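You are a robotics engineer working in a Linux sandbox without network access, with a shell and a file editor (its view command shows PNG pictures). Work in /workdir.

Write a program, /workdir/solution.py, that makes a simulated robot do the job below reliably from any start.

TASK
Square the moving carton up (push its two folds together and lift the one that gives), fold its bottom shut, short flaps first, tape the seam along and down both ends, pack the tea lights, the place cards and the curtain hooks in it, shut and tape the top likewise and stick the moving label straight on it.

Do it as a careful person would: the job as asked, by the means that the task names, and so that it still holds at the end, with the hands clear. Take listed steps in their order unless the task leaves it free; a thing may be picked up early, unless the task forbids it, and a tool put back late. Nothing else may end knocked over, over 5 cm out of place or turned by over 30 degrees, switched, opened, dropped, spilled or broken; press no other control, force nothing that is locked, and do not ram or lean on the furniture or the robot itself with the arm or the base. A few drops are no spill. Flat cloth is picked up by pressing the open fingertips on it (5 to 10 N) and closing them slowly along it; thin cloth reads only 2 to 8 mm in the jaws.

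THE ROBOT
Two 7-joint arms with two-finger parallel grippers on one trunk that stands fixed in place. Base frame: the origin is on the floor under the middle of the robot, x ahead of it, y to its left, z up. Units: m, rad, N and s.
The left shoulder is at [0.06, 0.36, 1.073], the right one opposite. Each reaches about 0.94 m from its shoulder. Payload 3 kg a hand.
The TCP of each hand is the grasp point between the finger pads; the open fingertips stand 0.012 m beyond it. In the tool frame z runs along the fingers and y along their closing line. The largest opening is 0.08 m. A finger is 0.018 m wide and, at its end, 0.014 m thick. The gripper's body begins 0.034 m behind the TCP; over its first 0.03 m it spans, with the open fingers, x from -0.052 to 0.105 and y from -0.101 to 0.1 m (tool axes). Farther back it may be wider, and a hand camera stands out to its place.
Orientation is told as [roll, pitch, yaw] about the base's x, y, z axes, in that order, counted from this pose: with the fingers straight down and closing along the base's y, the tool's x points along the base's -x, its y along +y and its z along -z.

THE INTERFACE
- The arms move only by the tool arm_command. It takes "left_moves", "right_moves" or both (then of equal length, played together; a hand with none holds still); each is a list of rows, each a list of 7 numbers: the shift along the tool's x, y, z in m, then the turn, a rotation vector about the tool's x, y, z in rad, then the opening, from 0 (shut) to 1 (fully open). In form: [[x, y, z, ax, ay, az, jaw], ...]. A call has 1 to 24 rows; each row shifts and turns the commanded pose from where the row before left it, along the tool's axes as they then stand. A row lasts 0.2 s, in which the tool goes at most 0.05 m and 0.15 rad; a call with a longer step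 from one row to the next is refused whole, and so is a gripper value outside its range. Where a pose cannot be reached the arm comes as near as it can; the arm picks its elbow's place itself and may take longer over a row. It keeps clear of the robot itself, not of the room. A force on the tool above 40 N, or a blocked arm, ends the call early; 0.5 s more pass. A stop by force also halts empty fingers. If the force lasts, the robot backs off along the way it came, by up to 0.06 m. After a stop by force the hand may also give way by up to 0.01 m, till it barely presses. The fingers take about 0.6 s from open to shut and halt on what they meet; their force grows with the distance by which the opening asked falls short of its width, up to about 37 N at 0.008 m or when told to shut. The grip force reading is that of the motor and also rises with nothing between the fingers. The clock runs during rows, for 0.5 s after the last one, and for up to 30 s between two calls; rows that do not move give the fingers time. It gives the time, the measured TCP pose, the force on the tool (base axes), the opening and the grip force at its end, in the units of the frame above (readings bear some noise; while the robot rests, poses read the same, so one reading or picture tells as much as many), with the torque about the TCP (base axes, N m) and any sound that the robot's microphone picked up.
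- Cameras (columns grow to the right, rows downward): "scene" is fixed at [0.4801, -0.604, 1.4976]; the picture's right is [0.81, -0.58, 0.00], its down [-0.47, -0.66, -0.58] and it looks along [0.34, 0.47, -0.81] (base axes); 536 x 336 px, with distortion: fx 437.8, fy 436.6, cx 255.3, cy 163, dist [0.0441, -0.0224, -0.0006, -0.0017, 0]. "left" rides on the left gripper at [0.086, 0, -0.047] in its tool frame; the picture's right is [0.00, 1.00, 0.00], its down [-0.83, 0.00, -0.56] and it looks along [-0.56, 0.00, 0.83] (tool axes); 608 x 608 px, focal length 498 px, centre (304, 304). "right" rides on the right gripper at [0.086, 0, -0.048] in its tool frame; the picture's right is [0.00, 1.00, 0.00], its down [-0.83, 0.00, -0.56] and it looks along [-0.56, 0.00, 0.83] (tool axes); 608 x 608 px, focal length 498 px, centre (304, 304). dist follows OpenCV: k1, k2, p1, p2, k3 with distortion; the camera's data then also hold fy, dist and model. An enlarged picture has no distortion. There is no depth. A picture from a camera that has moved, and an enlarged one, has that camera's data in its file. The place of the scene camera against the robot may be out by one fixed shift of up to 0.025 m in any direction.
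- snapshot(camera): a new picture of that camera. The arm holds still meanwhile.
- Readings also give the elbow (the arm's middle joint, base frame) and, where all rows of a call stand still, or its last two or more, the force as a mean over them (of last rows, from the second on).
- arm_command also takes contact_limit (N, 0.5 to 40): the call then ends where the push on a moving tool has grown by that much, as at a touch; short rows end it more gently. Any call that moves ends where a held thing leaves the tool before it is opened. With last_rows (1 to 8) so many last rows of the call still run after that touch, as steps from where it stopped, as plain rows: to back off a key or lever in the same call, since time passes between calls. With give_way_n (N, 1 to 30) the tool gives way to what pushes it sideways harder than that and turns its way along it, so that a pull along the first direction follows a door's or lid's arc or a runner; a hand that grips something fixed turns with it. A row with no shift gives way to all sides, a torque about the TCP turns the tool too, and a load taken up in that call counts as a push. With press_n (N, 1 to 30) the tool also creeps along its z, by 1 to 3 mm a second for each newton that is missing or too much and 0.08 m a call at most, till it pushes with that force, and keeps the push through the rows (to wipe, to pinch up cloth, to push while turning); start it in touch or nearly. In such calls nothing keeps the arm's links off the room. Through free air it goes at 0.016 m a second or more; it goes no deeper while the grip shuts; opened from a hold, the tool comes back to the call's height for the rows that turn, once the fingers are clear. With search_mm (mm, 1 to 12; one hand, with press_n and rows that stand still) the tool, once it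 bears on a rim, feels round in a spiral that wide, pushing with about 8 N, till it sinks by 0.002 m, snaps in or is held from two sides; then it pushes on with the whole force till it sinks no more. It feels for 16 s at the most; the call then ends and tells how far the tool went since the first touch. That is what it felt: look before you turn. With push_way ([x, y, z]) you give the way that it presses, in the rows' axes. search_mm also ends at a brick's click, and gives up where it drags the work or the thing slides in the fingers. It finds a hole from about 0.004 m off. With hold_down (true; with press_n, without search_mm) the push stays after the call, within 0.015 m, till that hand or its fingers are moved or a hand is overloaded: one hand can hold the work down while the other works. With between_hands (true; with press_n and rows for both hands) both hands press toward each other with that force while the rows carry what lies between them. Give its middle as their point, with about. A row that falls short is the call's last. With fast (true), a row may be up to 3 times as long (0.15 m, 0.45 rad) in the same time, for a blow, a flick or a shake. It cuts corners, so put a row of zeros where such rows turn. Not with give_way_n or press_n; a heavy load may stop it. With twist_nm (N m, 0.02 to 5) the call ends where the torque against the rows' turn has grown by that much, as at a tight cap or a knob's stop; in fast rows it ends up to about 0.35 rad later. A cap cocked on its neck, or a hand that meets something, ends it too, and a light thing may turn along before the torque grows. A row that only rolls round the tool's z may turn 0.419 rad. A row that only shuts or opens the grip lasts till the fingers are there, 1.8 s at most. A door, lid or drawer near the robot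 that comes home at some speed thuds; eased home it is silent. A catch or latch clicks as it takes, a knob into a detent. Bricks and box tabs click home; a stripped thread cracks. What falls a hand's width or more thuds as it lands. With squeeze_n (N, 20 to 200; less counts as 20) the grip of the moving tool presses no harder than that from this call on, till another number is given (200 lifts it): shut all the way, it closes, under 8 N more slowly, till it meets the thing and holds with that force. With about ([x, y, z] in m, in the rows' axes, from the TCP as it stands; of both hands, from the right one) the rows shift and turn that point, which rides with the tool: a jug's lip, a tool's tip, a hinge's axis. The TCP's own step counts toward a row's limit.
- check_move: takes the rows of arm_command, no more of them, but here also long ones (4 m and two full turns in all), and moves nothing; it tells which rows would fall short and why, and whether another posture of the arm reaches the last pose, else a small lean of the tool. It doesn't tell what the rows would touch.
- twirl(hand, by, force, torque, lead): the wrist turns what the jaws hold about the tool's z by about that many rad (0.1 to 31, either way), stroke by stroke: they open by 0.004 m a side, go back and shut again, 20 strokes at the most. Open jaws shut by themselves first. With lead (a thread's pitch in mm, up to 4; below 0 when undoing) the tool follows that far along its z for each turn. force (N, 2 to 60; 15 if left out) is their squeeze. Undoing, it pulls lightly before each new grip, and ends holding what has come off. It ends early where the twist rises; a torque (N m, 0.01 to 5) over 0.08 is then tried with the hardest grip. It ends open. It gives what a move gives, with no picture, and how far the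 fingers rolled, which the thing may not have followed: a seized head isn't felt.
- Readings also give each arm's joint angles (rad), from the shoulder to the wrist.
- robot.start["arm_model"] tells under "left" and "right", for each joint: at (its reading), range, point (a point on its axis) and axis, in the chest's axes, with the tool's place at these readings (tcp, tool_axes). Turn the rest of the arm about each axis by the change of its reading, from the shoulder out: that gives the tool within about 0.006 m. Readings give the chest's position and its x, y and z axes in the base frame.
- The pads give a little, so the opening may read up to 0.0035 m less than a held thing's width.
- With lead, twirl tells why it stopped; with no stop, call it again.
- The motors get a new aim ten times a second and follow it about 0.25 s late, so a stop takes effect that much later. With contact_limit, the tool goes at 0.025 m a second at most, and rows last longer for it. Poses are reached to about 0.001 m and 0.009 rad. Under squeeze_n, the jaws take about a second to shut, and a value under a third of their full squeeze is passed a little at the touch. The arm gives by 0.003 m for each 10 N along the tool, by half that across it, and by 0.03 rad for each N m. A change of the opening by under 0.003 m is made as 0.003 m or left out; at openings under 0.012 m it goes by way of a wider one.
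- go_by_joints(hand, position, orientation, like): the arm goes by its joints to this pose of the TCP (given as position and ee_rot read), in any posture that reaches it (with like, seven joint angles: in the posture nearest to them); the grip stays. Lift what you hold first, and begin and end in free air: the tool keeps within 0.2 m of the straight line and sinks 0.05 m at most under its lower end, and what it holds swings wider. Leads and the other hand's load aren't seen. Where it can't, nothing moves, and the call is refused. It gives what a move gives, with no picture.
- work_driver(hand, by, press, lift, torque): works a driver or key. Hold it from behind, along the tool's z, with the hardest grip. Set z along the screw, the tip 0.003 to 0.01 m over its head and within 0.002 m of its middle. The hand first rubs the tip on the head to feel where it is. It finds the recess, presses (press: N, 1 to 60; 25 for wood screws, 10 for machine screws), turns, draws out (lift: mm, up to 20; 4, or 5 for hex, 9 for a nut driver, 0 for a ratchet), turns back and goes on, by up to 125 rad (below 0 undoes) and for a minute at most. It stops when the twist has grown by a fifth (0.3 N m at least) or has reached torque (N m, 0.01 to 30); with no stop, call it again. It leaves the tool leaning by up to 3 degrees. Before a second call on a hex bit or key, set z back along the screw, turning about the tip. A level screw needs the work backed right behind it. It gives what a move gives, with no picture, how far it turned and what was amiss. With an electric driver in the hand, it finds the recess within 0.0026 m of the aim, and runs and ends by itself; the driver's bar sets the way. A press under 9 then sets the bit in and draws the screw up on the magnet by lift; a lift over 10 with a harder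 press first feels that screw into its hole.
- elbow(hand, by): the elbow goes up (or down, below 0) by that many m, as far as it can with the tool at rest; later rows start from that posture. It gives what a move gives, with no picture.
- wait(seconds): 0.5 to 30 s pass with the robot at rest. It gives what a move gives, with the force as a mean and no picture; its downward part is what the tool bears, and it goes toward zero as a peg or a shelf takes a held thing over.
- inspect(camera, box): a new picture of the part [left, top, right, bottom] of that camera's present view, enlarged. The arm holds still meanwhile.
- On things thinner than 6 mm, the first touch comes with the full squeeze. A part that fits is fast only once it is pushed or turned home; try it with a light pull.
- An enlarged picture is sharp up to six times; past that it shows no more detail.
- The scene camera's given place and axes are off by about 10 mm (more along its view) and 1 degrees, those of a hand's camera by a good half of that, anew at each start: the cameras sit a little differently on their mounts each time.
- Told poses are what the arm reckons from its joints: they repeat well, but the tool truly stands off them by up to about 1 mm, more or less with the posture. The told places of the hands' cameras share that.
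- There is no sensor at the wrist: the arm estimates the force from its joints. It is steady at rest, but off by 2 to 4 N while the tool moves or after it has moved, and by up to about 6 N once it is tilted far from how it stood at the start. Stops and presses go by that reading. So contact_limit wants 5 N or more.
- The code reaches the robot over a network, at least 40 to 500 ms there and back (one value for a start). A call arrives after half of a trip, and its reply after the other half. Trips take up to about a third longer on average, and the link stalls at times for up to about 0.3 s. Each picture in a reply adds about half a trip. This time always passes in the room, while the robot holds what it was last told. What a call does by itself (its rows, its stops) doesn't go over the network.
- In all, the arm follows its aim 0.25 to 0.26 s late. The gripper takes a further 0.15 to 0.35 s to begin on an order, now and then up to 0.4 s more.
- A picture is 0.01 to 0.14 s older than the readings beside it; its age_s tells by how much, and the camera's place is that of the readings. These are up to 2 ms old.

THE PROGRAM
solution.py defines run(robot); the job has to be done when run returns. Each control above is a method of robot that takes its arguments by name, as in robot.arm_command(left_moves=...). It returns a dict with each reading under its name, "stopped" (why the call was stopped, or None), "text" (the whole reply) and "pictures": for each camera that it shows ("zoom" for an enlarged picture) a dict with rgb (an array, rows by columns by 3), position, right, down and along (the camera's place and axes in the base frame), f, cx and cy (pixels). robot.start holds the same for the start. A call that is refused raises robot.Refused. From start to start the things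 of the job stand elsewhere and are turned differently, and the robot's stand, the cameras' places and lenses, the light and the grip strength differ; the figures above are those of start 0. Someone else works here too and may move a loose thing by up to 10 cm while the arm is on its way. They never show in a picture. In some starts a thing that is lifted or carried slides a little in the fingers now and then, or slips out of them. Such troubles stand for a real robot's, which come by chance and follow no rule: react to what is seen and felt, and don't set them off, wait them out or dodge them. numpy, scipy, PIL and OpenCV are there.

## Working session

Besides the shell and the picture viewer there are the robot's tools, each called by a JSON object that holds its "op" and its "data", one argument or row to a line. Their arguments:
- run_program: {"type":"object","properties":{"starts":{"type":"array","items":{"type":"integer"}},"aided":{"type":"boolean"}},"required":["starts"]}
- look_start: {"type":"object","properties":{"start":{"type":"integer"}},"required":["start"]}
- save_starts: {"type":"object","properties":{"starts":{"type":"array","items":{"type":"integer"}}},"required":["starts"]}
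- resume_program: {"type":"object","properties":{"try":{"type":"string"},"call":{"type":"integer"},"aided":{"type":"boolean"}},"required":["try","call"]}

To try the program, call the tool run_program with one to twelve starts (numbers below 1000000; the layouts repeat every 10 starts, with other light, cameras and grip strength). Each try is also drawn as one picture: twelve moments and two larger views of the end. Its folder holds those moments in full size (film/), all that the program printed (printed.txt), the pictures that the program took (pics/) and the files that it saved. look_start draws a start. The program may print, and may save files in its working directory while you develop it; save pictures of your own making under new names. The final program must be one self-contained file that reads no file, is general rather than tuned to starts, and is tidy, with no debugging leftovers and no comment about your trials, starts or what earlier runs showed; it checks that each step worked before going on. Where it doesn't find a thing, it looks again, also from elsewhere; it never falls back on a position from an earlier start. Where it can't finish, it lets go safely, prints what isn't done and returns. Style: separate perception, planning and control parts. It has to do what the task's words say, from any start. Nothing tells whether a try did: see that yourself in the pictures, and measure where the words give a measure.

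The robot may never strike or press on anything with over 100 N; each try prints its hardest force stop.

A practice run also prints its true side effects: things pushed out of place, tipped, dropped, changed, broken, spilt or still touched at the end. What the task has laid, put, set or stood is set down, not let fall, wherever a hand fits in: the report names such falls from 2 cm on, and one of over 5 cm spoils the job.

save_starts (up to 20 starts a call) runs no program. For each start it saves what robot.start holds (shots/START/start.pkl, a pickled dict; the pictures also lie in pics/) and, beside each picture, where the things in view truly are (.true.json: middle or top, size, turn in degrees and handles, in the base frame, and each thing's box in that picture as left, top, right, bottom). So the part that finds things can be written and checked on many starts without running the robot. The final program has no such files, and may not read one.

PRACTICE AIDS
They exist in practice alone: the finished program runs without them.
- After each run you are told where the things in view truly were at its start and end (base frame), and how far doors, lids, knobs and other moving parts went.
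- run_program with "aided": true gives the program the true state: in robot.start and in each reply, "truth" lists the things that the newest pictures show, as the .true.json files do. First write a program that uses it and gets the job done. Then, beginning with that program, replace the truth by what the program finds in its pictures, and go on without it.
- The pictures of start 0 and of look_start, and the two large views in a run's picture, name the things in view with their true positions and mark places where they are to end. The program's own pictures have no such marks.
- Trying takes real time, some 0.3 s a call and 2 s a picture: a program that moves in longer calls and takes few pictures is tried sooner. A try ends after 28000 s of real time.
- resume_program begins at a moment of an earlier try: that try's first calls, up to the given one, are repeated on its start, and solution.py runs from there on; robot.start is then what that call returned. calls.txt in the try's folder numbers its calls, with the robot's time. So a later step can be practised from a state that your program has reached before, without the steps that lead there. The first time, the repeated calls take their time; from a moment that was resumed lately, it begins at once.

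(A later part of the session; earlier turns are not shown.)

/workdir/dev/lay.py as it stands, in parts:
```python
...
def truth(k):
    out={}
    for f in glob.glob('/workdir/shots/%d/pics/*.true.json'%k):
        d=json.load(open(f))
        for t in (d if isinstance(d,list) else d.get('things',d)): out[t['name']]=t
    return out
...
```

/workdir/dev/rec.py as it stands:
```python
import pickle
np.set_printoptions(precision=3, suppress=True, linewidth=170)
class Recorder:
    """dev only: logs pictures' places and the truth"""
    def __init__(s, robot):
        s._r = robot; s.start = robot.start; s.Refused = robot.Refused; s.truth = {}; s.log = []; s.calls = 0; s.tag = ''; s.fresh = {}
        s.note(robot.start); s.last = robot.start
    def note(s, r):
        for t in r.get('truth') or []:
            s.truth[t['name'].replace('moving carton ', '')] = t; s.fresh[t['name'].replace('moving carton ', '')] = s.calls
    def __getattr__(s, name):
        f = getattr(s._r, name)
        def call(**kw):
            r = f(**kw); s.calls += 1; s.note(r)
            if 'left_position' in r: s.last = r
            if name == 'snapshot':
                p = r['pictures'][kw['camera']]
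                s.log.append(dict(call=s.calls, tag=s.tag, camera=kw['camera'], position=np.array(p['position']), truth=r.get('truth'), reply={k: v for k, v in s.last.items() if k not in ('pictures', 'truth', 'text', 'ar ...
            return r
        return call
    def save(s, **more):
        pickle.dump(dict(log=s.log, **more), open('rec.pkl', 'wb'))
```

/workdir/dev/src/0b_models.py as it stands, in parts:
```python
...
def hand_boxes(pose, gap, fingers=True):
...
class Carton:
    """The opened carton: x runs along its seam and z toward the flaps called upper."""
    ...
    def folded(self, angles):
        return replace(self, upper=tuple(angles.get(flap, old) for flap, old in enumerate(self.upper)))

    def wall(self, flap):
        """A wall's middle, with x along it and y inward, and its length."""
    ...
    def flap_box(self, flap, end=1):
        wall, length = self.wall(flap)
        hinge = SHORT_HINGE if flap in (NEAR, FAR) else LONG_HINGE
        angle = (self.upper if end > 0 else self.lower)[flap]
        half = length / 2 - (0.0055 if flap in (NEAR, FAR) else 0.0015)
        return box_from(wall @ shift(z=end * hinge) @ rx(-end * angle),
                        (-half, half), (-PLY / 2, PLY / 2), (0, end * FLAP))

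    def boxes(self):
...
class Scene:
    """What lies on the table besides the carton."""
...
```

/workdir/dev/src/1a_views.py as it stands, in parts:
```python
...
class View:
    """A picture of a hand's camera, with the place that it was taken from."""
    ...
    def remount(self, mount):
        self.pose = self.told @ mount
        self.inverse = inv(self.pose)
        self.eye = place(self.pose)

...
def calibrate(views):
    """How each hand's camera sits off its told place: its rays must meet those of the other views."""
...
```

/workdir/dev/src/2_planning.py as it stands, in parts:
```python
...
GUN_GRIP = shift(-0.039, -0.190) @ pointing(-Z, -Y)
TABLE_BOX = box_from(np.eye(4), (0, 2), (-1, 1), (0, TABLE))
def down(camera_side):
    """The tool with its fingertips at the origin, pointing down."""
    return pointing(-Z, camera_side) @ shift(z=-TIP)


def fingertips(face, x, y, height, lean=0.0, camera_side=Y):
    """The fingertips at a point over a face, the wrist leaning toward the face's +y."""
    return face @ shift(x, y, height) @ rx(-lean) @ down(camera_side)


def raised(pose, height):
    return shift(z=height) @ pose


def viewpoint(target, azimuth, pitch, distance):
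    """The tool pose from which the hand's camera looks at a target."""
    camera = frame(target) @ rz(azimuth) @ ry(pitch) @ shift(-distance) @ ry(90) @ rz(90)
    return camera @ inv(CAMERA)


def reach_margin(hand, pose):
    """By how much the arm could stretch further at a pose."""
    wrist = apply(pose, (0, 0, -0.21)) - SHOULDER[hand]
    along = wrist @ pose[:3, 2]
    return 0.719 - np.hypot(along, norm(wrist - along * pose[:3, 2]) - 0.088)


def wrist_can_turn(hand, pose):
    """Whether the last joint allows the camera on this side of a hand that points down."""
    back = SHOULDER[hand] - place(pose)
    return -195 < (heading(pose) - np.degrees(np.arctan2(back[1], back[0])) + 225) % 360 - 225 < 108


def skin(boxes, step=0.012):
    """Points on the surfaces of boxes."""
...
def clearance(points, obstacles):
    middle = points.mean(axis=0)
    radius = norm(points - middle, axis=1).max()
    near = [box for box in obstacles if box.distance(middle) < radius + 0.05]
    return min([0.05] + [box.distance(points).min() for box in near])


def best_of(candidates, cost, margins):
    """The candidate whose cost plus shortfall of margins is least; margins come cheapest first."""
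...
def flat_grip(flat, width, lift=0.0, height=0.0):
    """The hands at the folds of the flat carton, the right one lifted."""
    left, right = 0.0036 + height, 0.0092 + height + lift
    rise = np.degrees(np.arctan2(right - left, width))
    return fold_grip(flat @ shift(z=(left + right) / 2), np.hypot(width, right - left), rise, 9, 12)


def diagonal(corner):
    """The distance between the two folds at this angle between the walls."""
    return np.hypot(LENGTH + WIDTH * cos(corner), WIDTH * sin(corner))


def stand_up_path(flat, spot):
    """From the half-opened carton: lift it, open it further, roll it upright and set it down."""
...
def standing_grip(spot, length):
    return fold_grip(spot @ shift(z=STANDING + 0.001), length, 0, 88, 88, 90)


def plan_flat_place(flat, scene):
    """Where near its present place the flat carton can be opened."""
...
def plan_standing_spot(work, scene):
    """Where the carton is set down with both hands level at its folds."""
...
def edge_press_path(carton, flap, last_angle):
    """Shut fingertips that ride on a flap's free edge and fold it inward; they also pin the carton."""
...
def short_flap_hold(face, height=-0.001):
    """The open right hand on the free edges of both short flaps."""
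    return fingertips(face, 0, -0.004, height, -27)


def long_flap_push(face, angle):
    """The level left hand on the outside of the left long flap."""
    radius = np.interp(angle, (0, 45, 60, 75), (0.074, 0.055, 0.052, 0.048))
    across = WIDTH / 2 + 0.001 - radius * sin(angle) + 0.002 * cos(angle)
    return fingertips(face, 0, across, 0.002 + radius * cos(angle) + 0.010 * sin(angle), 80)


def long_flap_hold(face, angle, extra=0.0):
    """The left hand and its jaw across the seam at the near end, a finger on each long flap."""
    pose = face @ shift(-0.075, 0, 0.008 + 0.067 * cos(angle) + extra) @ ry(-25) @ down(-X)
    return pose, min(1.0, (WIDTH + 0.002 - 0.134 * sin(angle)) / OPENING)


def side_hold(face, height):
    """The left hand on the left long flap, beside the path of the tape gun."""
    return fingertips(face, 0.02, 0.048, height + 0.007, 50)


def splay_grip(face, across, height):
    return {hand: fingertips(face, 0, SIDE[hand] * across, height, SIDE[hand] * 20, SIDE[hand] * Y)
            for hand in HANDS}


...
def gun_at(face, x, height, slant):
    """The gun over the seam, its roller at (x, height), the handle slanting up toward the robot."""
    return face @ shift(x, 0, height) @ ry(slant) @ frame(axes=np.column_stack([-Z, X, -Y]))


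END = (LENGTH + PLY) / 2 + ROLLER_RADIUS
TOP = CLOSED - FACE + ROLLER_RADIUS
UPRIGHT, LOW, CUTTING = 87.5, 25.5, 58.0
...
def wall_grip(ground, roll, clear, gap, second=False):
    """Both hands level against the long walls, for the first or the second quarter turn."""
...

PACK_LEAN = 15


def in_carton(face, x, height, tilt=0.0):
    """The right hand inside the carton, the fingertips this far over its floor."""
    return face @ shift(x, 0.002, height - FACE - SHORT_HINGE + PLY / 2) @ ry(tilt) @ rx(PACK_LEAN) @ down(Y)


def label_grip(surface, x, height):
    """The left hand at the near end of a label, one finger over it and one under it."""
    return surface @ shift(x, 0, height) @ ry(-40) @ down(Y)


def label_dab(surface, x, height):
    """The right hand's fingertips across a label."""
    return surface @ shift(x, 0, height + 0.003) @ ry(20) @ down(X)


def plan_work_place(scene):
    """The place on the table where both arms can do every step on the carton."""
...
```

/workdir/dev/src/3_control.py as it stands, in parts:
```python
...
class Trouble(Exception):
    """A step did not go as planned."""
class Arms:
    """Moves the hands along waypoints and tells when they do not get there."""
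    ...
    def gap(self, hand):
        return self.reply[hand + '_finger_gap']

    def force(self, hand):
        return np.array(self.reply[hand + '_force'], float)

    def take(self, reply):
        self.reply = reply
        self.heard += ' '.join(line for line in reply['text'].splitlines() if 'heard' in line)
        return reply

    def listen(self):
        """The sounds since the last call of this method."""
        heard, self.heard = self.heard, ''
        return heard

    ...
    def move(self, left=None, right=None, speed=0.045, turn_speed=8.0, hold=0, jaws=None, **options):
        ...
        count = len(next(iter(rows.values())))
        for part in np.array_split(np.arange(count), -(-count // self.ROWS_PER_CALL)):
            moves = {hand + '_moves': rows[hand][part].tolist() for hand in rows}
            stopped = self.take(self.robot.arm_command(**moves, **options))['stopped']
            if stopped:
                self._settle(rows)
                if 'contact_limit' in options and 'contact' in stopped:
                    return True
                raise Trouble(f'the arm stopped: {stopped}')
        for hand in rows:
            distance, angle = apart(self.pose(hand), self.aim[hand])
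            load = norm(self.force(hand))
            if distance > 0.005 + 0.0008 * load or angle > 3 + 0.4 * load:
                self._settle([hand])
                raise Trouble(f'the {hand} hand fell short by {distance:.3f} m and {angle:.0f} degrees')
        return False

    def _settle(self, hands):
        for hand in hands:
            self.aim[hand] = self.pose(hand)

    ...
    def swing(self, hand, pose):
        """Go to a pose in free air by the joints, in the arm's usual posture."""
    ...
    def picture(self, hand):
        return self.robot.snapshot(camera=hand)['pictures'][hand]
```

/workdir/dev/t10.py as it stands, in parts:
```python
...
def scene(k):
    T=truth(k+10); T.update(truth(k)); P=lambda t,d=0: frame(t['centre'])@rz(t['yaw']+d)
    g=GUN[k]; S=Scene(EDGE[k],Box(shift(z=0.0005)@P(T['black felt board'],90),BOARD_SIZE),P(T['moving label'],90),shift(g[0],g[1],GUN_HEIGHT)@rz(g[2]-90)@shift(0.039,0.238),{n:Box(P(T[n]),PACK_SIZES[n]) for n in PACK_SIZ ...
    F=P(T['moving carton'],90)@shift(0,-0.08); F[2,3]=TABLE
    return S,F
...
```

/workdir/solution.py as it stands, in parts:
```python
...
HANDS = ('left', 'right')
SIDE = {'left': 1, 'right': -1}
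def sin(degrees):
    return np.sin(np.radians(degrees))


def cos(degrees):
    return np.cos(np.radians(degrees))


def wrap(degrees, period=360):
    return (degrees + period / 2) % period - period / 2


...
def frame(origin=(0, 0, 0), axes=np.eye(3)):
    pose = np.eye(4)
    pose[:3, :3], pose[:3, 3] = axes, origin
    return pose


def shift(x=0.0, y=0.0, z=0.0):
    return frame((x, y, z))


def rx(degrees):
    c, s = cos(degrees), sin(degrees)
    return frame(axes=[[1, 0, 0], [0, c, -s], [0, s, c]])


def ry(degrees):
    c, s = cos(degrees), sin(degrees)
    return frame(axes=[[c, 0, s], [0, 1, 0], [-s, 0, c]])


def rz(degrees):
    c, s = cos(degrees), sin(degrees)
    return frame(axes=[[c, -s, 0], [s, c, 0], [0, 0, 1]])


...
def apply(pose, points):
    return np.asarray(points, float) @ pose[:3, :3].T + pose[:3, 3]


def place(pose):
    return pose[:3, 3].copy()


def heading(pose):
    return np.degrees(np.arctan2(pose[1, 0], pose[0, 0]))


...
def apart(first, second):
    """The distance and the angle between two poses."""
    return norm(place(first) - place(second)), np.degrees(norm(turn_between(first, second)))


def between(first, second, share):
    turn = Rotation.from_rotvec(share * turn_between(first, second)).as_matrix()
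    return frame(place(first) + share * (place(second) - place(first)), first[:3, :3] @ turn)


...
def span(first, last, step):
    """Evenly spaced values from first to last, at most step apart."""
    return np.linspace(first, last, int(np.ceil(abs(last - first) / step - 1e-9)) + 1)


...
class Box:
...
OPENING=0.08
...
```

```bash
cd /workdir; python3 - <<'EOF'
p='dev/src/2_planning.py'; s=open(p).read()
s=s.replace('''def in_carton(face, x, height, tilt=0.0):
    """The right hand inside the carton, the fingertips this far over its floor."""
    return face @ shift(x, 0.002, height - FACE - SHORT_HINGE + PLY / 2) @ ry(tilt) @ rx(PACK_LEAN) @ down(Y)
''','''def in_carton(face, x, height, tilt=0.0, y=0.0):
    """The right hand inside the carton, the fingertips this far over its floor."""
    return face @ shift(x, y, height - FACE - SHORT_HINGE + PLY / 2) @ ry(tilt) @ rx(PACK_LEAN) @ down(Y)


def stow_path(carton, name, under):
    """The way of a held pack into the carton: the tea lights to the near end, the others onto the middle."""
    rest = PACK_SIZES[name][2] - PACK_DEPTH
    if name == 'tea lights':
        stations = [(0, 0.093, 0), (-0.02, 0.063, 15), (-0.045, 0.048, 32), (-0.047, rest + 0.008, 32)]
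    else:
        stations = [(0.002, 0.1, 0), (0.002, under + rest, 0)]
    hand, walls = skin(hand_boxes(np.eye(4), 0.06)), carton.boxes()[:8]
    y = max(span(-0.02, 0.01, 0.002),
            key=lambda y: min(0.008, clearance(apply(in_carton(carton.face, *stations[-1], y), hand), walls[2:4] + walls[6:]))
            - 0.01 * abs(y))
    return [in_carton(carton.face, *station, y) for station in [(0, 0.22, 0), *stations]]


def pack_grasp(pack, turn, lean, tilt=0.0, offset=0.0):
    """A grasp across a pack's width, the wrist leaning away from the camera."""
    top = pack.pose @ rz(turn) @ shift(offset, 0, pack.size[2] / 2 - PACK_DEPTH)
    return top @ rx(tilt) @ ry(-lean) @ down(X)


def plan_grasp(hand, pack, obstacles, leans, tilts=(0,)):
    """The plainest grasp of a pack that the arm reaches and that touches nothing else, or None."""
    points = skin(hand_boxes(np.eye(4), pack.size[1] + 0.02))

    def margins(choice):
        pose = pack_grasp(pack, *choice)
        yield 0 if wrist_can_turn(hand, pose) else -1
        yield min(reach_margin(hand, pose), reach_margin(hand, raised(pose, 0.18))) - 0.015
        yield clearance(apply(pose, points), obstacles + [TABLE_BOX]) - 0.006

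    choices = itertools.product((0, 180), leans, tilts, (0, -0.012, 0.012))
    choice = best_of(choices, lambda c: 2e-5 * abs(c[1]) + 1e-4 * abs(c[2]) + 0.03 * abs(c[3]), margins)
    return pack_grasp(pack, *choice) if min(margins(choice)) > -0.005 else None


def plan_relay(pack, grasp, board, obstacles):
    """A free place on the board where the left hand can put a pack for the right one."""
    held = inv(pack.pose) @ grasp
    points = skin(hand_boxes(np.eye(4), pack.size[1] + 0.02))

    def placed(spot):
        pose = board.pose @ shift(spot[0], spot[1], (BOARD_SIZE[2] + pack.size[2]) / 2) @ rz(spot[2])
        return Box(pose, pack.size)

    def margins(spot):
        box = placed(spot)
        grasps = {'left': box.pose @ held, 'right': pack_grasp(box, 90 - spot[2], PACK_LEAN)}
        yield 0 if wrist_can_turn('left', grasps['left']) else -1
        yield from (reach_margin(hand, pose) - 0.025 for hand, pose in grasps.items())
        yield clearance(skin([box]), obstacles) - 0.02
        yield from (clearance(apply(pose, points), obstacles) - 0.015 for pose in grasps.values())

    spots = itertools.product(span(-0.135, -0.075, 0.015), span(-0.075, 0.03, 0.015), (90, -90))
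    return placed(best_of(spots, lambda spot: 0.01 * (spot[0] + spot[1] + 1), margins))
''').replace("PACK_LEAN = 15\n","PACK_LEAN, PACK_DEPTH = 15, 0.014\n")
open(p,'w').write(s)
p='dev/src/3_control.py'; s=open(p).read()
s=s.replace('''                raise Trouble(f'the arm stopped: {stopped}')
        for hand in rows:''','''                raise Trouble(f'the arm stopped: {stopped}')
        if 'press_n' in options:
            self._settle(rows)
        for hand in rows:''')
s=s.replace('''    def _settle(self, hands):''','''    def together(self, grips, **options):
        """Move both hands through waypoints that give a pose for each."""
        self.move(*([grip[hand] for grip in grips] for hand in HANDS), **options)

    def _settle(self, hands):''')
open(p,'w').write(s)
EOF
cat > dev/src/4_job.py <<'EOF'
# ---------------------------------------------------------------------------
# The job
# ---------------------------------------------------------------------------

SURVEY = [{'left': ((0.76, 0.10, 0.76), 0, 58, 0.52), 'right': ((0.76, -0.42, 0.76), -35, 55, 0.48)},
          {'left': ((0.76, 0.12, 0.76), 40, 55, 0.45), 'right': ((0.78, -0.34, 0.76), 0, 56, 0.55)},
          {'left': ((0.74, 0.02, 0.76), -50, 70, 0.46), 'right': ((0.74, -0.25, 0.76), 50, 70, 0.48)},
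          {'left': ((0.86, -0.05, 0.80), -20, 45, 0.52), 'right': ((0.86, -0.28, 0.80), 20, 45, 0.52)},
          {'left': ((0.78, -0.05, 0.76), -55, 44, 0.55), 'right': ((0.78, -0.25, 0.76), 55, 44, 0.55)}]


class Job:
    def __init__(self, robot):
        self.arms = Arms(robot)
        self.mount = {hand: np.eye(4) for hand in HANDS}
        self.scene = self.flat = self.carton = self.work = None
        self.packed = []

    def steps(self):
        return [('look round', self.survey),
                ('square the carton up', self.square_up),
                ('turn the carton to the working place', self.turn_to_work),
                ('fold the bottom shut', self.fold_flaps),
                ('tape the bottom', self.tape),
                ('turn the carton over', self.turn_over),
                ('spread the long flaps', self.splay),
                ('pack the three packs', self.pack),
                ('fold the top shut', self.fold_flaps),
                ('tape the top', self.tape),
                ('stick the label on', self.label)]

    # -- looking

    def look(self, *hands):
        state = {hand: (self.arms.pose(hand), self.arms.gap(hand)) for hand in HANDS}
        return [View(self.arms.picture(hand), hand, state, self.mount[hand]) for hand in hands or HANDS]

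    def lookout(self, hand, height=0.14):
        """Where a hand waits, with the working place in view."""
        return viewpoint(place(self.work) + height * Z, -55 * SIDE[hand], 47, 0.5)

    def park(self, *hands):
        for hand in hands or HANDS:
            self.arms.swing(hand, self.lookout(hand))

    def see_carton(self, *hands, guess=None):
        self.carton = find_carton(self.look(*hands), guess or self.carton)
        return self.carton

    def survey(self):
        views = []
        for spots in SURVEY:
            self.arms.together([{hand: viewpoint(*spots[hand]) for hand in HANDS}], hold=1)
            views += self.look()
        self.mount, _ = calibrate(views)
        for view in views:
            view.remount(self.mount[view.hand])
        self.scene, self.flat = find_scene(views), find_flat(views, None)
        self.work = plan_work_place(self.scene)

    # -- squaring up

    def see_flat(self):
        self.arms.together([{hand: viewpoint(place(self.flat), -50 * SIDE[hand], 52, 0.52) for hand in HANDS}],
                           jaws=dict.fromkeys(HANDS, 1.0), hold=1)
        self.flat = find_flat(self.look(), self.flat)

    def drag_flat(self, goal):
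        press = shift(z=0.014) @ down(-X)
        self.arms.move(right=[raised(self.flat @ press, 0.15), raised(self.flat @ press, 0.02)])
        self.arms.move(right=self.flat @ press, speed=0.005, hold=6, press_n=8)
        held = inv(self.flat) @ self.arms.aim['right']
        self.arms.move(right=goal @ held, speed=0.008, turn_speed=2.5, press_n=8)
        self.arms.move(right=raised(self.arms.aim['right'], 0.15))
        self.flat = goal

    def square_up(self):
        arms = self.arms
        self.see_flat()
        goal = plan_flat_place(self.flat, self.scene)
        for _ in range(3):
            distance, angle = apart(self.flat, goal)
            if distance < 0.005 and angle < 2:
                break
            self.drag_flat(goal)
            self.see_flat()
        flat, wide = self.flat, FLAT_WIDTH + 0.011
        arms.together([flat_grip(flat, wide + 0.01, height=0.14), flat_grip(flat, wide, height=0.016)],
                      jaws={'left': 0.6, 'right': 0.0})
        arms.together([flat_grip(flat, wide)], speed=0.008)
        arms.together([flat_grip(flat, 0.347)], speed=0.003)
        arms.together([flat_grip(flat, 0.347, lift=0.085)], speed=0.003)
        spot = plan_standing_spot(self.work, self.scene)
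        path = stand_up_path(flat, spot)
        arms.together(path[:6], speed=0.012, turn_speed=4.5)
        arms.together(path[6:], speed=0.012, turn_speed=5)
        arms.together([standing_grip(spot, 0.180)], speed=0.008, hold=3)
        arms.together([standing_grip(spot, diagonal(90) + 0.024)], speed=0.01, hold=2)
        arms.together([standing_grip(raised(spot, 0.2), diagonal(90) + 0.04)])
        self.park()
        self.see_carton(guess=Carton(spot @ shift(z=STANDING) @ rz(54)))

    def turn_to_work(self):
        arms = self.arms
        for _ in range(3):
            carton, goal = self.carton, self.work @ shift(z=STANDING)
            distance, angle = apart(carton.pose, goal)
            if distance < 0.01 and angle < 3:
                return
            grip = carton.flap_box(RIGHT).pose @ shift(z=0.015) @ down(-X)
            arms.move(right=[raised(grip, 0.09), grip], jaws={'right': 0.5})
            arms.grip('right', 0.0)
            held = inv(carton.pose) @ grip
            arms.move(right=[between(carton.pose, goal, share) @ held for share in span(0, 1, 0.15)],
                      speed=0.015, turn_speed=4.5, hold=2)
            arms.grip('right', 0.5)
            arms.move(right=raised(arms.aim['right'], 0.1))
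            self.park('right')
            self.see_carton(guess=replace(carton, pose=goal))
        raise Trouble('the carton does not stay at the working place')

    # -- flaps

    def edge_press(self, flap, angle):
        approach, arc = edge_press_path(self.carton, flap, angle)
        above = approach[0].copy()
        above[2, 3] = self.carton.face[2, 3] + 0.15
        self.arms.move(right=[above, *approach], jaws={'right': 0.0})
        self.arms.move(right=arc, speed=0.008, hold=4)
        self.arms.move(right=raised(arc[-1], 0.15), speed=0.025)
        self.park('right')
        self.see_carton(guess=self.carton.folded({flap: 0.65 * angle - 11}))

    def fold_flaps(self):
        arms = self.arms
        for flap in (FAR, NEAR):
            self.edge_press(flap, 100)
        face = self.carton.face
        arms.move(right=[short_flap_hold(face, 0.15), short_flap_hold(face, 0.065)], jaws={'right': 1.0})
        arms.move(right=short_flap_hold(face), speed=0.008, hold=2)
        face = self.see_carton('left', guess=self.carton.folded({NEAR: 90, FAR: 90})).face
        push = [long_flap_push(face, angle) for angle in span(self.carton.upper[LEFT], 75, 5)]
        arms.move(left=[shift(0, 0.08, 0.12) @ push[0], shift(y=0.02) @ push[0]], jaws={'left': 0.0})
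        arms.move(left=push, speed=0.008, hold=3)
        arms.move(left=[long_flap_push(face, 45), long_flap_push(face, 20), shift(0, 0.08, 0.12) @ push[0]], speed=0.02)
        arms.move(right=[fingertips(face, 0, -0.015, 0.03, -27), fingertips(face, 0, -0.025, 0.15, -27)], speed=0.02)
        self.park()
        self.see_carton(guess=self.carton.folded({NEAR: 86, FAR: 86, LEFT: 38}))
        self.edge_press(RIGHT, 90)

    # -- taping

    def take_gun(self):
        arms = self.arms
        grip = self.scene.gun @ GUN_GRIP
        arms.move(right=viewpoint(apply(self.scene.gun, (-0.05, -0.13, 0)), heading(self.scene.gun) + 90, 58, 0.36),
                  jaws={'right': 0.8}, hold=1)
        self.scene.gun = find_gun(self.look('right'), self.scene.gun)
        grip = self.scene.gun @ GUN_GRIP
        arms.move(right=[raised(grip, 0.15), raised(grip, 0.05)])
        arms.move(right=grip, speed=0.02)
        arms.grip('right', 0.0)
        arms.move(right=raised(grip, 0.02), speed=0.005)
        arms.move(right=raised(grip, 0.2), speed=0.025)

    def put_gun_back(self, held):
        arms = self.arms
        home = self.scene.gun @ held
        arms.move(right=[raised(home, 0.26), raised(home, 0.025)], speed=0.03, turn_speed=6)
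        arms.move(right=raised(home, -0.002), speed=0.005, hold=2)
        arms.grip('right', 0.7)
        arms.move(right=raised(home, 0.22))

    def tape(self):
        arms = self.arms
        self.take_gun()
        held, face = GUN_GRIP, self.carton.face

        def gun(x, height, slant):
            return gun_at(face, x, height, slant) @ held

        arms.move(right=[shift(y=-0.2) @ gun(END + 0.012, 0.05, 30), shift(y=-0.1) @ gun(END + 0.012, 0.04, UPRIGHT),
                         gun(END + 0.012, 0.04, UPRIGHT)], speed=0.03, turn_speed=6, hold=1)
        views = self.look('left')
        held = inv(find_gun(views, arms.pose('right') @ inv(held), carried=True)) @ arms.pose('right')
        self.carton = find_carton(views, self.carton)
        face = self.carton.face
        first = min(self.carton.upper[LEFT], self.carton.upper[RIGHT], 42)
        arms.move(left=[shift(y=0.08) @ long_flap_hold(face, first, 0.07)[0], long_flap_hold(face, first, 0.05),
                        long_flap_hold(face, first, 0.012)])
        arms.move(left=[long_flap_hold(face, angle) for angle in span(first, 90, 8)] + [long_flap_hold(face, 90, -0.008)],
                  speed=0.005, hold=2)
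        arms.move(right=[gun(END + 0.012, 0.04, UPRIGHT), gun(END + 0.01, -0.05, UPRIGHT)], speed=0.02)
        arms.move(right=gun(END - 0.006, -0.05, UPRIGHT), speed=0.003, hold=3)
        corner = [gun(END - ROLLER_RADIUS + 0.007 * cos(a), TOP - ROLLER_RADIUS + 0.007 * sin(a), UPRIGHT)
                  for a in (0, 45, 90)]
        arms.move(right=corner + [gun(0.045, TOP - 0.005, UPRIGHT)], speed=0.004, hold=2)
        arms.move(left=[long_flap_hold(face, 90, 0.05), shift(y=0.1) @ long_flap_hold(face, 90, 0.12)[0]], speed=0.03)
        self.park('left')
        face = self.see_carton('left', guess=self.carton.folded(dict.fromkeys(FLAPS, 90))).face
        arms.move(left=[shift(y=0.08) @ side_hold(face, 0.1), side_hold(face, 0.02)], jaws={'left': 0.4})
        arms.move(left=side_hold(face, -0.004), speed=0.005, hold=2)
        arms.move(right=[gun(x, TOP - 0.005, slant) for x, slant in ((0.02, 80), (-0.02, 60), (-0.07, 35), (-0.108, LOW))],
                  speed=0.006)
        corner = [gun(ROLLER_RADIUS - END - 0.008 * sin(a), TOP - ROLLER_RADIUS + 0.008 * cos(a), LOW)
                  for a in (0, 45, 90)]
        arms.move(right=corner + [gun(0.004 - END, -0.06, LOW)], speed=0.004, hold=2)
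        arms.listen()
        for slant in (48, 54, 58, 62, 66):
            arms.move(right=gun(0.003 - END, -0.06, slant), speed=0.005, hold=2)
            if 'snap' in arms.listen():
                break
        arms.move(right=[gun(-END - 0.015, -0.06, 45), gun(-END - 0.025, -0.05, 40), gun(-END - 0.025, 0.05, 40)], speed=0.012)
        arms.move(left=[side_hold(face, 0.03), shift(y=0.08) @ side_hold(face, 0.1)])
        self.park('left')
        arms.move(right=shift(y=-0.2) @ gun(0.0, 0.06, 40), speed=0.03)
        self.put_gun_back(held)
        self.park('right')
        self.see_carton()

    # -- turning over

    def turn_over(self):
        arms, work = self.arms, self.work
        ground = self.carton.pose @ shift(z=-STANDING)
        arms.together([wall_grip(ground, 0, 0.1, 0.04), wall_grip(ground, 0, 0, 0.03), wall_grip(ground, 0, 0, 0.008)],
                      jaws=dict.fromkeys(HANDS, 0.5))
        arms.together([wall_grip(ground, 0, 0, -0.006)], speed=0.005, hold=2)
        arms.together([wall_grip(ground, 0, 0.012, -0.006), wall_grip(work, 0, 0.012, -0.006)], speed=0.01)
        arms.together([wall_grip(work, roll, 0.012, -0.006) for roll in span(10, 90, 10)] + [wall_grip(work, 90, 0, -0.006)],
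                      speed=0.01, turn_speed=6, hold=2)
        arms.together([wall_grip(work, 90, 0, 0.012)], speed=0.01)
        arms.together([wall_grip(work, 90, 0, 0.012, True)])
        arms.together([wall_grip(work, 90, 0, -0.006, True)], speed=0.005, hold=2)
        arms.together([wall_grip(work, roll, 0.012, -0.006, True) for roll in span(90, 180, 10)], speed=0.01, turn_speed=6)
        arms.together([wall_grip(work, 180, 0, -0.006, True)], speed=0.005, hold=2)
        arms.together([wall_grip(work, 180, 0, 0.02, True)], speed=0.01)
        arms.together([wall_grip(work, 180, 0.18, 0.04, True)])
        self.park()
        self.see_carton(guess=Carton(work @ shift(z=CLOSED), self.carton.corner, lower=(90,) * 4))

    # -- packing

    def splay(self):
        arms, face = self.arms, self.carton.face
        arms.together([splay_grip(face, 0.1, 0.16), splay_grip(face, 0.055, 0.11), splay_grip(face, 0.055, 0.06)],
                      jaws=dict.fromkeys(HANDS, 0.0))
        arms.together([splay_grip(face, *spot) for spot in ((0.08, 0.06), (0.10, 0.056), (0.115, 0.048), (0.128, 0.036))],
                      speed=0.01, hold=2)
        arms.together([splay_grip(face, 0.10, 0.06), splay_grip(face, 0.10, 0.16)], speed=0.02)
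        self.park()
        self.see_carton(guess=self.carton.folded({LEFT: -28, RIGHT: -28}))

    def grasp_for(self, hand, name):
        obstacles = self.scene.obstacles(without=name) + self.carton.boxes()
        if hand == 'right':
            return plan_grasp(hand, self.scene.packs[name], obstacles, (PACK_LEAN,))
        return plan_grasp(hand, self.scene.packs[name], obstacles, (0, 15, -15, 25, -25), (0, 8, -8))

    def pick(self, hand, name):
        arms = self.arms
        grasp = self.grasp_for(hand, name)
        jaw = (PACK_SIZES[name][1] + 0.02) / OPENING
        arms.swing(hand, raised(grasp, 0.22))
        arms.move(**{hand: raised(grasp, 0.085)}, jaws={hand: 1.0}, hold=1)
        self.scene.packs[name] = find_pack(self.look(hand), name, self.scene.packs[name])
        grasp = self.grasp_for(hand, name)
        arms.move(**{hand: [(raised(grasp, 0.04), jaw), grasp]}, speed=0.015)
        arms.grip(hand, 0.0)
        return grasp

    def relay(self, name):
        arms = self.arms
        grasp = self.pick('left', name)
        pack = self.scene.packs[name]
        obstacles = self.scene.obstacles(without=name)[1:] + self.carton.boxes()
        goal = plan_relay(pack, grasp, self.scene.board, obstacles)
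        there = goal.pose @ inv(pack.pose) @ grasp
        arms.move(left=[raised(grasp, 0.015), raised(there, 0.015)], speed=0.015, turn_speed=6)
        arms.move(left=there, speed=0.005, hold=1)
        arms.grip('left', (pack.size[1] + 0.02) / OPENING)
        arms.move(left=raised(there, 0.2))
        self.scene.packs[name] = goal

    def pack(self):
        arms = self.arms
        for name in PACK_SIZES:
            if self.grasp_for('right', name) is None:
                self.relay(name)
            arms.swing('left', shift(0.45, 0.5, 1.15) @ down(-X))
            grasp = self.pick('right', name)
            under = PACK_SIZES['place cards'][2] - 0.002 if 'place cards' in self.packed else 0
            path = stow_path(self.carton, name, under)
            above = grasp.copy()
            above[2, 3] = path[0][2, 3]
            arms.move(right=[above, path[0]], speed=0.03, turn_speed=6)
            arms.move(right=path[1:], speed=0.01, turn_speed=4.5, hold=1)
            arms.grip('right', (PACK_SIZES[name][1] + 0.009) / OPENING)
            arms.move(right=[path[-1] @ shift(z=-0.018), *path[-3::-1]], speed=0.015, turn_speed=6)
            del self.scene.packs[name]
            self.packed.append(name)
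            self.park()
            self.see_carton()

    # -- labelling

    def label(self):
        arms = self.arms
        arms.move(left=viewpoint(place(self.scene.label), -20, 52, 0.3), jaws={'left': 1.0}, hold=1)
        self.scene.label = find_label(self.look('left'), self.scene.label)
        end = self.scene.label @ shift(-LABEL_SIZE[0] / 2)
        arms.move(left=[label_grip(end, -0.025, 0.1), label_grip(end, -0.025, 0)], jaws={'left': 0.35})
        arms.move(left=label_grip(end, 0.011, 0), speed=0.01)
        arms.move(left=(label_grip(end, 0.011, 0.006), 0.0), speed=0.002, hold=3)
        arms.move(left=label_grip(end, 0.011 + 0.072, 0.12), speed=0.005)
        surface = self.carton.face @ shift(0, 0.04, CLOSED - FACE)
        arms.move(left=[label_grip(end, 0.0, 0.2), label_grip(surface, 0.006, 0.14), label_grip(surface, 0.006, 0.095)],
                  speed=0.025, hold=2)
        self.look('right')
        arms.move(left=[label_grip(surface, *spot) for spot in ((0.006, 0.085), (-0.02, 0.064), (-0.033, 0.032), (-0.038, 0.02))],
                  speed=0.005, hold=2)
        self.look('right')
        arms.move(right=[fingertips(surface, 0.03, -0.2, 0.16, 0, -Y), fingertips(surface, 0.09, -0.16, 0.1, 0, X),
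                         label_dab(surface, 0.07, 0.06), label_dab(surface, 0.03, 0.01)], jaws={'right': 0.4}, speed=0.03)
        arms.move(right=label_dab(surface, 0.03, -0.004), speed=0.004, hold=2)
        arms.move(left=[(label_grip(surface, -0.037, 0.026), 0.1), (label_grip(surface, -0.036, 0.03), 0.2)], speed=0.005, hold=3)
        arms.move(left=label_grip(surface, -0.065, 0.03), speed=0.003)
        arms.move(left=[label_grip(surface, -0.09, 0.06), shift(y=0.1) @ label_grip(surface, -0.09, 0.14)], speed=0.03)
        self.park('left')
        for x in (0.045, 0.015, -0.015, -0.045):
            arms.move(right=[raised(arms.aim['right'], 0.012), label_dab(surface, x, 0.008)], speed=0.015)
            arms.move(right=label_dab(surface, x, -0.004), speed=0.004, hold=1)
        arms.move(right=[raised(arms.aim['right'], 0.1), fingertips(surface, 0.03, -0.2, 0.2, 0, -Y)])
        self.park('right')
        self.look()


EOF
cat > dev/aid.py <<'EOF'
import base64, traceback
REC = None
def short(M): return '(%.3f %.3f %.3f|%.0f)' % (*place(M), heading(M))
def tpose(t, d=0): return frame(t['centre']) @ rz(t['yaw'] + d)
def near_yaw(M, guess): return M if guess is None or M[:3, 0] @ guess[:3, 0] > 0 else M @ rz(180)
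def true_flat():
    F = tpose(REC.truth['moving carton'], 90) @ shift(0, -0.08); F[2, 3] = TABLE; return F
def true_gun():
    t = REC.truth['red tape gun']
    if t['tilt'] > 20: return None
    return frame(t['handles'][0]) @ rz(t['yaw'] - 90) @ shift(0.039, 0.238)
def true_carton(guess):
    T = REC.truth; t = T['moving carton']; z = t['centre'][2]; bottom_up = z > 0.84
    recent = max(('left wall', 'right wall', 'back wall'), key=lambda k: REC.fresh.get(k, -1))
    th = T[recent]['now'] if recent != 'back wall' else 180 - T[recent]['now']
    if bottom_up:
        F = rz(t['yaw'] + 180); c = np.array(t['centre']) - WIDTH / 2 * apply(F, (cos(th), sin(th), 0))
    else:
        F = rz(wrap(t['yaw'], 180)); c = np.array(t['centre']) - WIDTH / 2 * apply(F, (cos(180 - th), sin(180 - th), 0)); th = 180 - th
    c[2] = TABLE + (STANDING if bottom_up else CLOSED)
    C = Carton(near_yaw(frame(c) @ F, guess.pose), th, guess.upper, guess.lower); up = {}
    for k, f in T.items():
        if k.endswith('bottom flap' if bottom_up else 'top flap') and REC.fresh[k] >= REC.calls - 2:
            up[min(FLAPS, key=lambda i: norm(place(C.wall(i)[0])[:2] - f['pivot'][:2]))] = f['now']
    return C.folded(up), up
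def told(kind, views, guess, result, **more):
    REC.queries.append(dict(kind=kind, views=[v.index for v in views], guess=pickle.dumps(plain(guess)), result=pickle.dumps(plain(result)), **more))
def plain(x):
    if isinstance(x, (Box, Carton, Scene)): return (type(x).__name__, {k: plain(v) for k, v in x.__dict__.items()})
    if isinstance(x, dict): return {k: plain(v) for k, v in x.items()}
    return x
def unplain(x):
    if isinstance(x, tuple) and len(x) == 2 and isinstance(x[0], str): return globals()[x[0]](**{k: unplain(v) for k, v in x[1].items()})
    if isinstance(x, dict): return {k: unplain(v) for k, v in x.items()}
    return x
def aid_scene(views):
    T = REC.truth; board = Box(shift(z=0.0005) @ tpose(T['black felt board'], 90), BOARD_SIZE)
    S = Scene(board.pose[0, 3] - 0.2, board, tpose(T['moving label'], 90), true_gun(), {n: Box(tpose(T[n]), PACK_SIZES[n]) for n in PACK_SIZES})
    told('scene', views, None, S); return S
def aid_flat(views, guess):
    F = true_flat(); told('flat', views, guess, F); print('  flat', short(F), '' if guess is None else 'guess ' + short(guess)); return F
def aid_carton(views, guess):
    C, seen = true_carton(guess); told('carton', views, guess, C, seen=seen)
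    print('  carton', short(C.pose), 'off', np.round(place(inv(guess.pose) @ C.pose) * 1000).astype(int)[:2], 'corner %.0f' % C.corner, [int(seen[i]) if i in seen else None for i in FLAPS], 'tilt', REC.truth['moving carton']['tilt']); return C
def aid_gun(views, guess, carried=False):
    t = REC.truth['red tape gun']
    if carried:
        print('  gun in hand off', np.round((apply(inv(guess), t['handles'][0]) - (-0.039, -0.238, 0)) * 1000), np.round((apply(inv(guess), t['centre']) - (-0.054, -0.143, 0)) * 1000), REC.calls - REC.fresh['red tape gun']); G = guess
    else: G = true_gun(); print('  gun', short(G), 'guess', short(guess))
    told('gun', views, guess, G, carried=carried); return G
def aid_pack(views, name, guess):
    B = Box(near_yaw(tpose(REC.truth[name]), guess.pose), PACK_SIZES[name]); told('pack', views, guess, B, name=name); print('  ' + name, short(B.pose), 'guess', short(guess.pose)); return B
def aid_label(views, guess):
    L = tpose(REC.truth['moving label'], 90); told('label', views, guess, L); return L
for _n in AID: globals()['find_' + _n] = globals()['aid_' + _n]
_look = Job.look
def look(self, *hands):
    views = _look(self, *hands)
    for i, v in enumerate(views): v.index = len(REC.log) - len(views) + i
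    return views
Job.look = look
_move = Arms.move
def move(self, *a, **k):
    import sys; f = sys._getframe(1)
    while f.f_code.co_name in ('together', 'grip'): f = f.f_back
    n = len(self.heard)
    try: return _move(self, *a, **k)
    finally:
        line = ''
        for h in HANDS:
            F = self.force(h); e = (place(self.pose(h)) - place(self.aim[h])) * 1000
            if norm(F) > 6.5 or norm(e) > 3.5: line += ' %s F%s e%s' % (h[0], np.round(F).astype(int), np.round(e).astype(int))
        if line or self.heard[n:]: print('   #%d %s:%d' % (REC.calls + CALL0, f.f_code.co_name, f.f_lineno), line, ' '.join(sorted(set(self.heard[n:].replace('heard:', ' ').split()))))
Arms.move = move
STATE_KEYS = ('mount', 'scene', 'flat', 'carton', 'work', 'packed')
def run(robot):
    global REC
    REC = Recorder(robot); REC.queries = []; job = Job(REC); states = {}
    if STATE:
        st = pickle.loads(base64.b64decode(STATE)); job.arms.posture = st.pop('posture'); job.arms.aim = st.pop('aim'); job.arms.jaw = st.pop('jaw'); REC.truth = {**st.pop('truth'), **REC.truth}; REC.fresh = {k: -9 for k in REC.truth}
        for k, v in st.items(): setattr(job, k, unplain(v))
    try:
        for i, (name, step) in list(enumerate(job.steps()))[FIRST:LAST]:
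            if i > FIRST: job.arms.take(REC.wait(seconds=0.5))
            states[i] = (REC.calls + CALL0, pickle.dumps(dict({k: plain(getattr(job, k)) for k in STATE_KEYS}, posture=job.arms.posture, aim=job.arms.aim, jaw=job.arms.jaw, truth=REC.truth)))
            REC.tag = name; print('== %d %s (call %d, %.0f s)' % (i, name, REC.calls + CALL0, job.arms.reply['time'])); step()
        job.arms.take(REC.wait(seconds=0.5))
        states[i + 1] = (REC.calls + CALL0, pickle.dumps(dict({k: plain(getattr(job, k)) for k in STATE_KEYS}, posture=job.arms.posture, aim=job.arms.aim, jaw=job.arms.jaw, truth=REC.truth)))
    except Exception as e:
        print('FAILED', repr(e), [(f.name, f.lineno) for f in traceback.extract_tb(e.__traceback__)][1:4], *(np.round(job.arms.reply[h + '_joint angles'], 1) for h in HANDS)); REC.snapshot(camera='scene'); REC.log.pop()
    REC.save(mount=job.mount, states=states, queries=REC.queries)
EOF
cat > dev/build.py <<'EOF'
"""build.py [from=RUN:STEP] [last=N] [aid=a,b|none] -> solution.py"""
import sys,glob,pickle,base64
o=dict(a.split('=') for a in sys.argv[1:])
src=''.join(open(f).read() for f in sorted(glob.glob('/workdir/dev/src/*.py')))
state,first,call0='',0,0
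if 'from' in o:
    run,first=o['from'].split(':'); first=int(first); d=sorted(glob.glob('/workdir/runs/%s*'%run))[-1]
    call0,st=pickle.load(open(d+'/rec.pkl','rb'))['states'][first]; state=base64.b64encode(st).decode(); print('resume',d.split('/')[-1],'call',call0)
aid=o.get('aid','scene,flat,carton,gun,pack,label'); aid=[] if aid=='none' else aid.split(',')
src+='FIRST,LAST,CALL0,AID=%d,%d,%d,%r\nSTATE=%r\n'%(first,int(o.get('last',99)),call0,aid,state)+open('/workdir/dev/rec.py').read()+open('/workdir/dev/aid.py').read()
if 'extra' in o: src+=open(o['extra']).read()
open('/workdir/solution.py','w').write(src); exec(compile(src,'solution.py','exec'),{'__name__':'__main__'})
EOF
python3 dev/build.py last=4
```

```text
(no output)
```

{"op": "run_program", "data": {
  "starts": [20],
  "aided": true
}}

```text
start 20: the program ran to its end; ended at 110 s after 60 calls; force stops 0; side effects: none; picture: runs/050_start20/film.png
truly, at the start (base frame, m): moving carton middle [0.738, -0.127, 0.742], turned -94.0 degrees; tea lights middle [0.657, 0.07, 0.77], turned -7.0 degrees; moving carton inside top [0.693, -0.124, 0.823], turned -94.0 degrees; place cards middle [0.636, 0.19, 0.764], turned -93.0 degrees; curtain hooks middle [0.721, 0.186, 0.766], turned -84.0 degrees; moving label middle [0.851, 0.138, 0.824], turned -89.0 degrees; moving carton back bottom flap middle [0.637, -0.281, 0.751], turned to 0.0 degrees (shut 90.0, open 0.0); moving carton back wall middle [0.728, -0.286, 0.751], turned to 178.0 degrees (shut 90.0, open 0.0); moving carton front bottom flap middle [0.647, -0.121, 0.742], turned to 0.0 degrees (shut 90.0, open 0.0); moving carton left bottom flap middle [0.652, -0.091, 0.748], turned to 0.0 degrees (shut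 90.0, open 0.0); black felt board middle [0.771, 0.147, 0.744], turned -89.0 degrees; moving carton left wall middle [0.74, -0.097, 0.748], turned to 2.0 degrees (shut 90.0, open 0.0); moving carton back top flap middle [0.819, -0.292, 0.751], turned to 0.0 degrees (shut 90.0, open 0.0); label feeder middle [0.877, 0.138, 0.786], turned -89.0 degrees; red tape gun middle [0.749, -0.506, 0.769], turned -11.0 degrees; moving carton front top flap middle [0.829, -0.132, 0.742], turned to 0.0 degrees (shut 90.0, open 0.0)
truly, at the end (base frame, m): moving carton middle [0.661, -0.236, 0.742], turned -91.0 degrees; tea lights middle [0.657, 0.077, 0.77], turned -3.0 degrees; place cards middle [0.636, 0.19, 0.764], turned -93.0 degrees; curtain hooks middle [0.721, 0.186, 0.766], turned -84.0 degrees; moving label middle [0.851, 0.138, 0.824], turned -89.0 degrees; moving carton back bottom flap middle [0.569, -0.28, 0.899], turned to 0.1 degrees (shut 90.0, open 0.0); moving carton back wall middle [0.66, -0.281, 0.899], turned to 106.5 degrees (shut 90.0, open 0.0); moving carton right bottom flap middle [0.572, -0.369, 0.82], turned to -0.0 degrees (shut 90.0, open 0.0); moving carton back top flap middle [0.752, -0.282, 0.898], turned to 1.6 degrees (shut 90.0, open 0.0); moving carton left bottom flap middle [0.575, -0.146, 0.821], turned to 0.0 degrees (shut 90.0, open 0.0); moving carton right wall middle [0.659, -0.37, 0.82], turned to 73.5 degrees (shut 90.0, open 0.0); moving carton left wall middle [0.662, -0.147, 0.821], turned to 73.5 degrees (shut 90.0, open 0.0)
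truly, parts that move: moving carton back bottom flap turns from 90 (shut) to 0 (open) degrees: 0 at the start, 0 to 0.1 on the way, 0.1 at the end; moving carton back wall turns from 90 (shut) to 0 (open) degrees: 178 at the start, 45 to 178 on the way, 106.5 at the end; moving carton front bottom flap turns from 90 (shut) to 0 (open) degrees: 0 at the start, 0 to 0.4 on the way, 0.4 at the end; moving carton left bottom flap turns from 90 (shut) to 0 (open) degrees: 0 at the start, 0 to 0 on the way, 0 at the end; moving carton left wall turns from 90 (shut) to 0 (open) degrees: 2 at the start, 2 to 135 on the way, 73.5 at the end; moving carton back top flap turns from 90 (shut) to 0 (open) degrees: 0 at the start, 0 to 3.4 on the way, 1.6 at the end; moving carton front top flap turns from 90 (shut) to 0 (open) degrees: 0 at the start, 0 to 1.1 on the way, 1.1 at the end; moving carton left top flap turns from 90 (shut) to 0 (open) degrees: 0 at the start, 0 to 0 on the way, 0 at the end
== 0 look round (call 0, 0 s)
  flat (0.732 -0.207 0.740|-4) 
== 1 square the carton up (call 16, 17 s)
  flat (0.732 -0.207 0.740|-4) guess (0.732 -0.207 0.740|-4)
   #22 square_up:876  l F[ 0 30  3] e[ 4 15  0] r F[ -1 -26   1] e[ -1 -16   2] 
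   #24 square_up:877  l F[1 7 1] e[ 0  3 -1] 
   #28 square_up:882  l F[-3  8  2] e[0 2 0] 
  carton (0.741 -0.217 0.793|89) off [ 60 -44] corner 104 [0, None, None, None] tilt 0
== 2 turn the carton to the working place (call 35, 60 s)
  carton (0.740 -0.216 0.793|89) off [70  4] corner 105 [1, None, None, None] tilt 0
  carton (0.740 -0.215 0.793|89) off [70  5] corner 106 [1, None, None, None] tilt 0
  carton (0.740 -0.214 0.793|89) off [70  6] corner 106 [1, None, None, None] tilt 0
FAILED Trouble('the carton does not stay at the working place') [('turn_to_work', 905)] [ 0.2  0.   0.5  1.7  0.   1.3 -0.3] [ 0.9 -0.5 -0.8  2.1 -0.3  1.4 -0.8]
```

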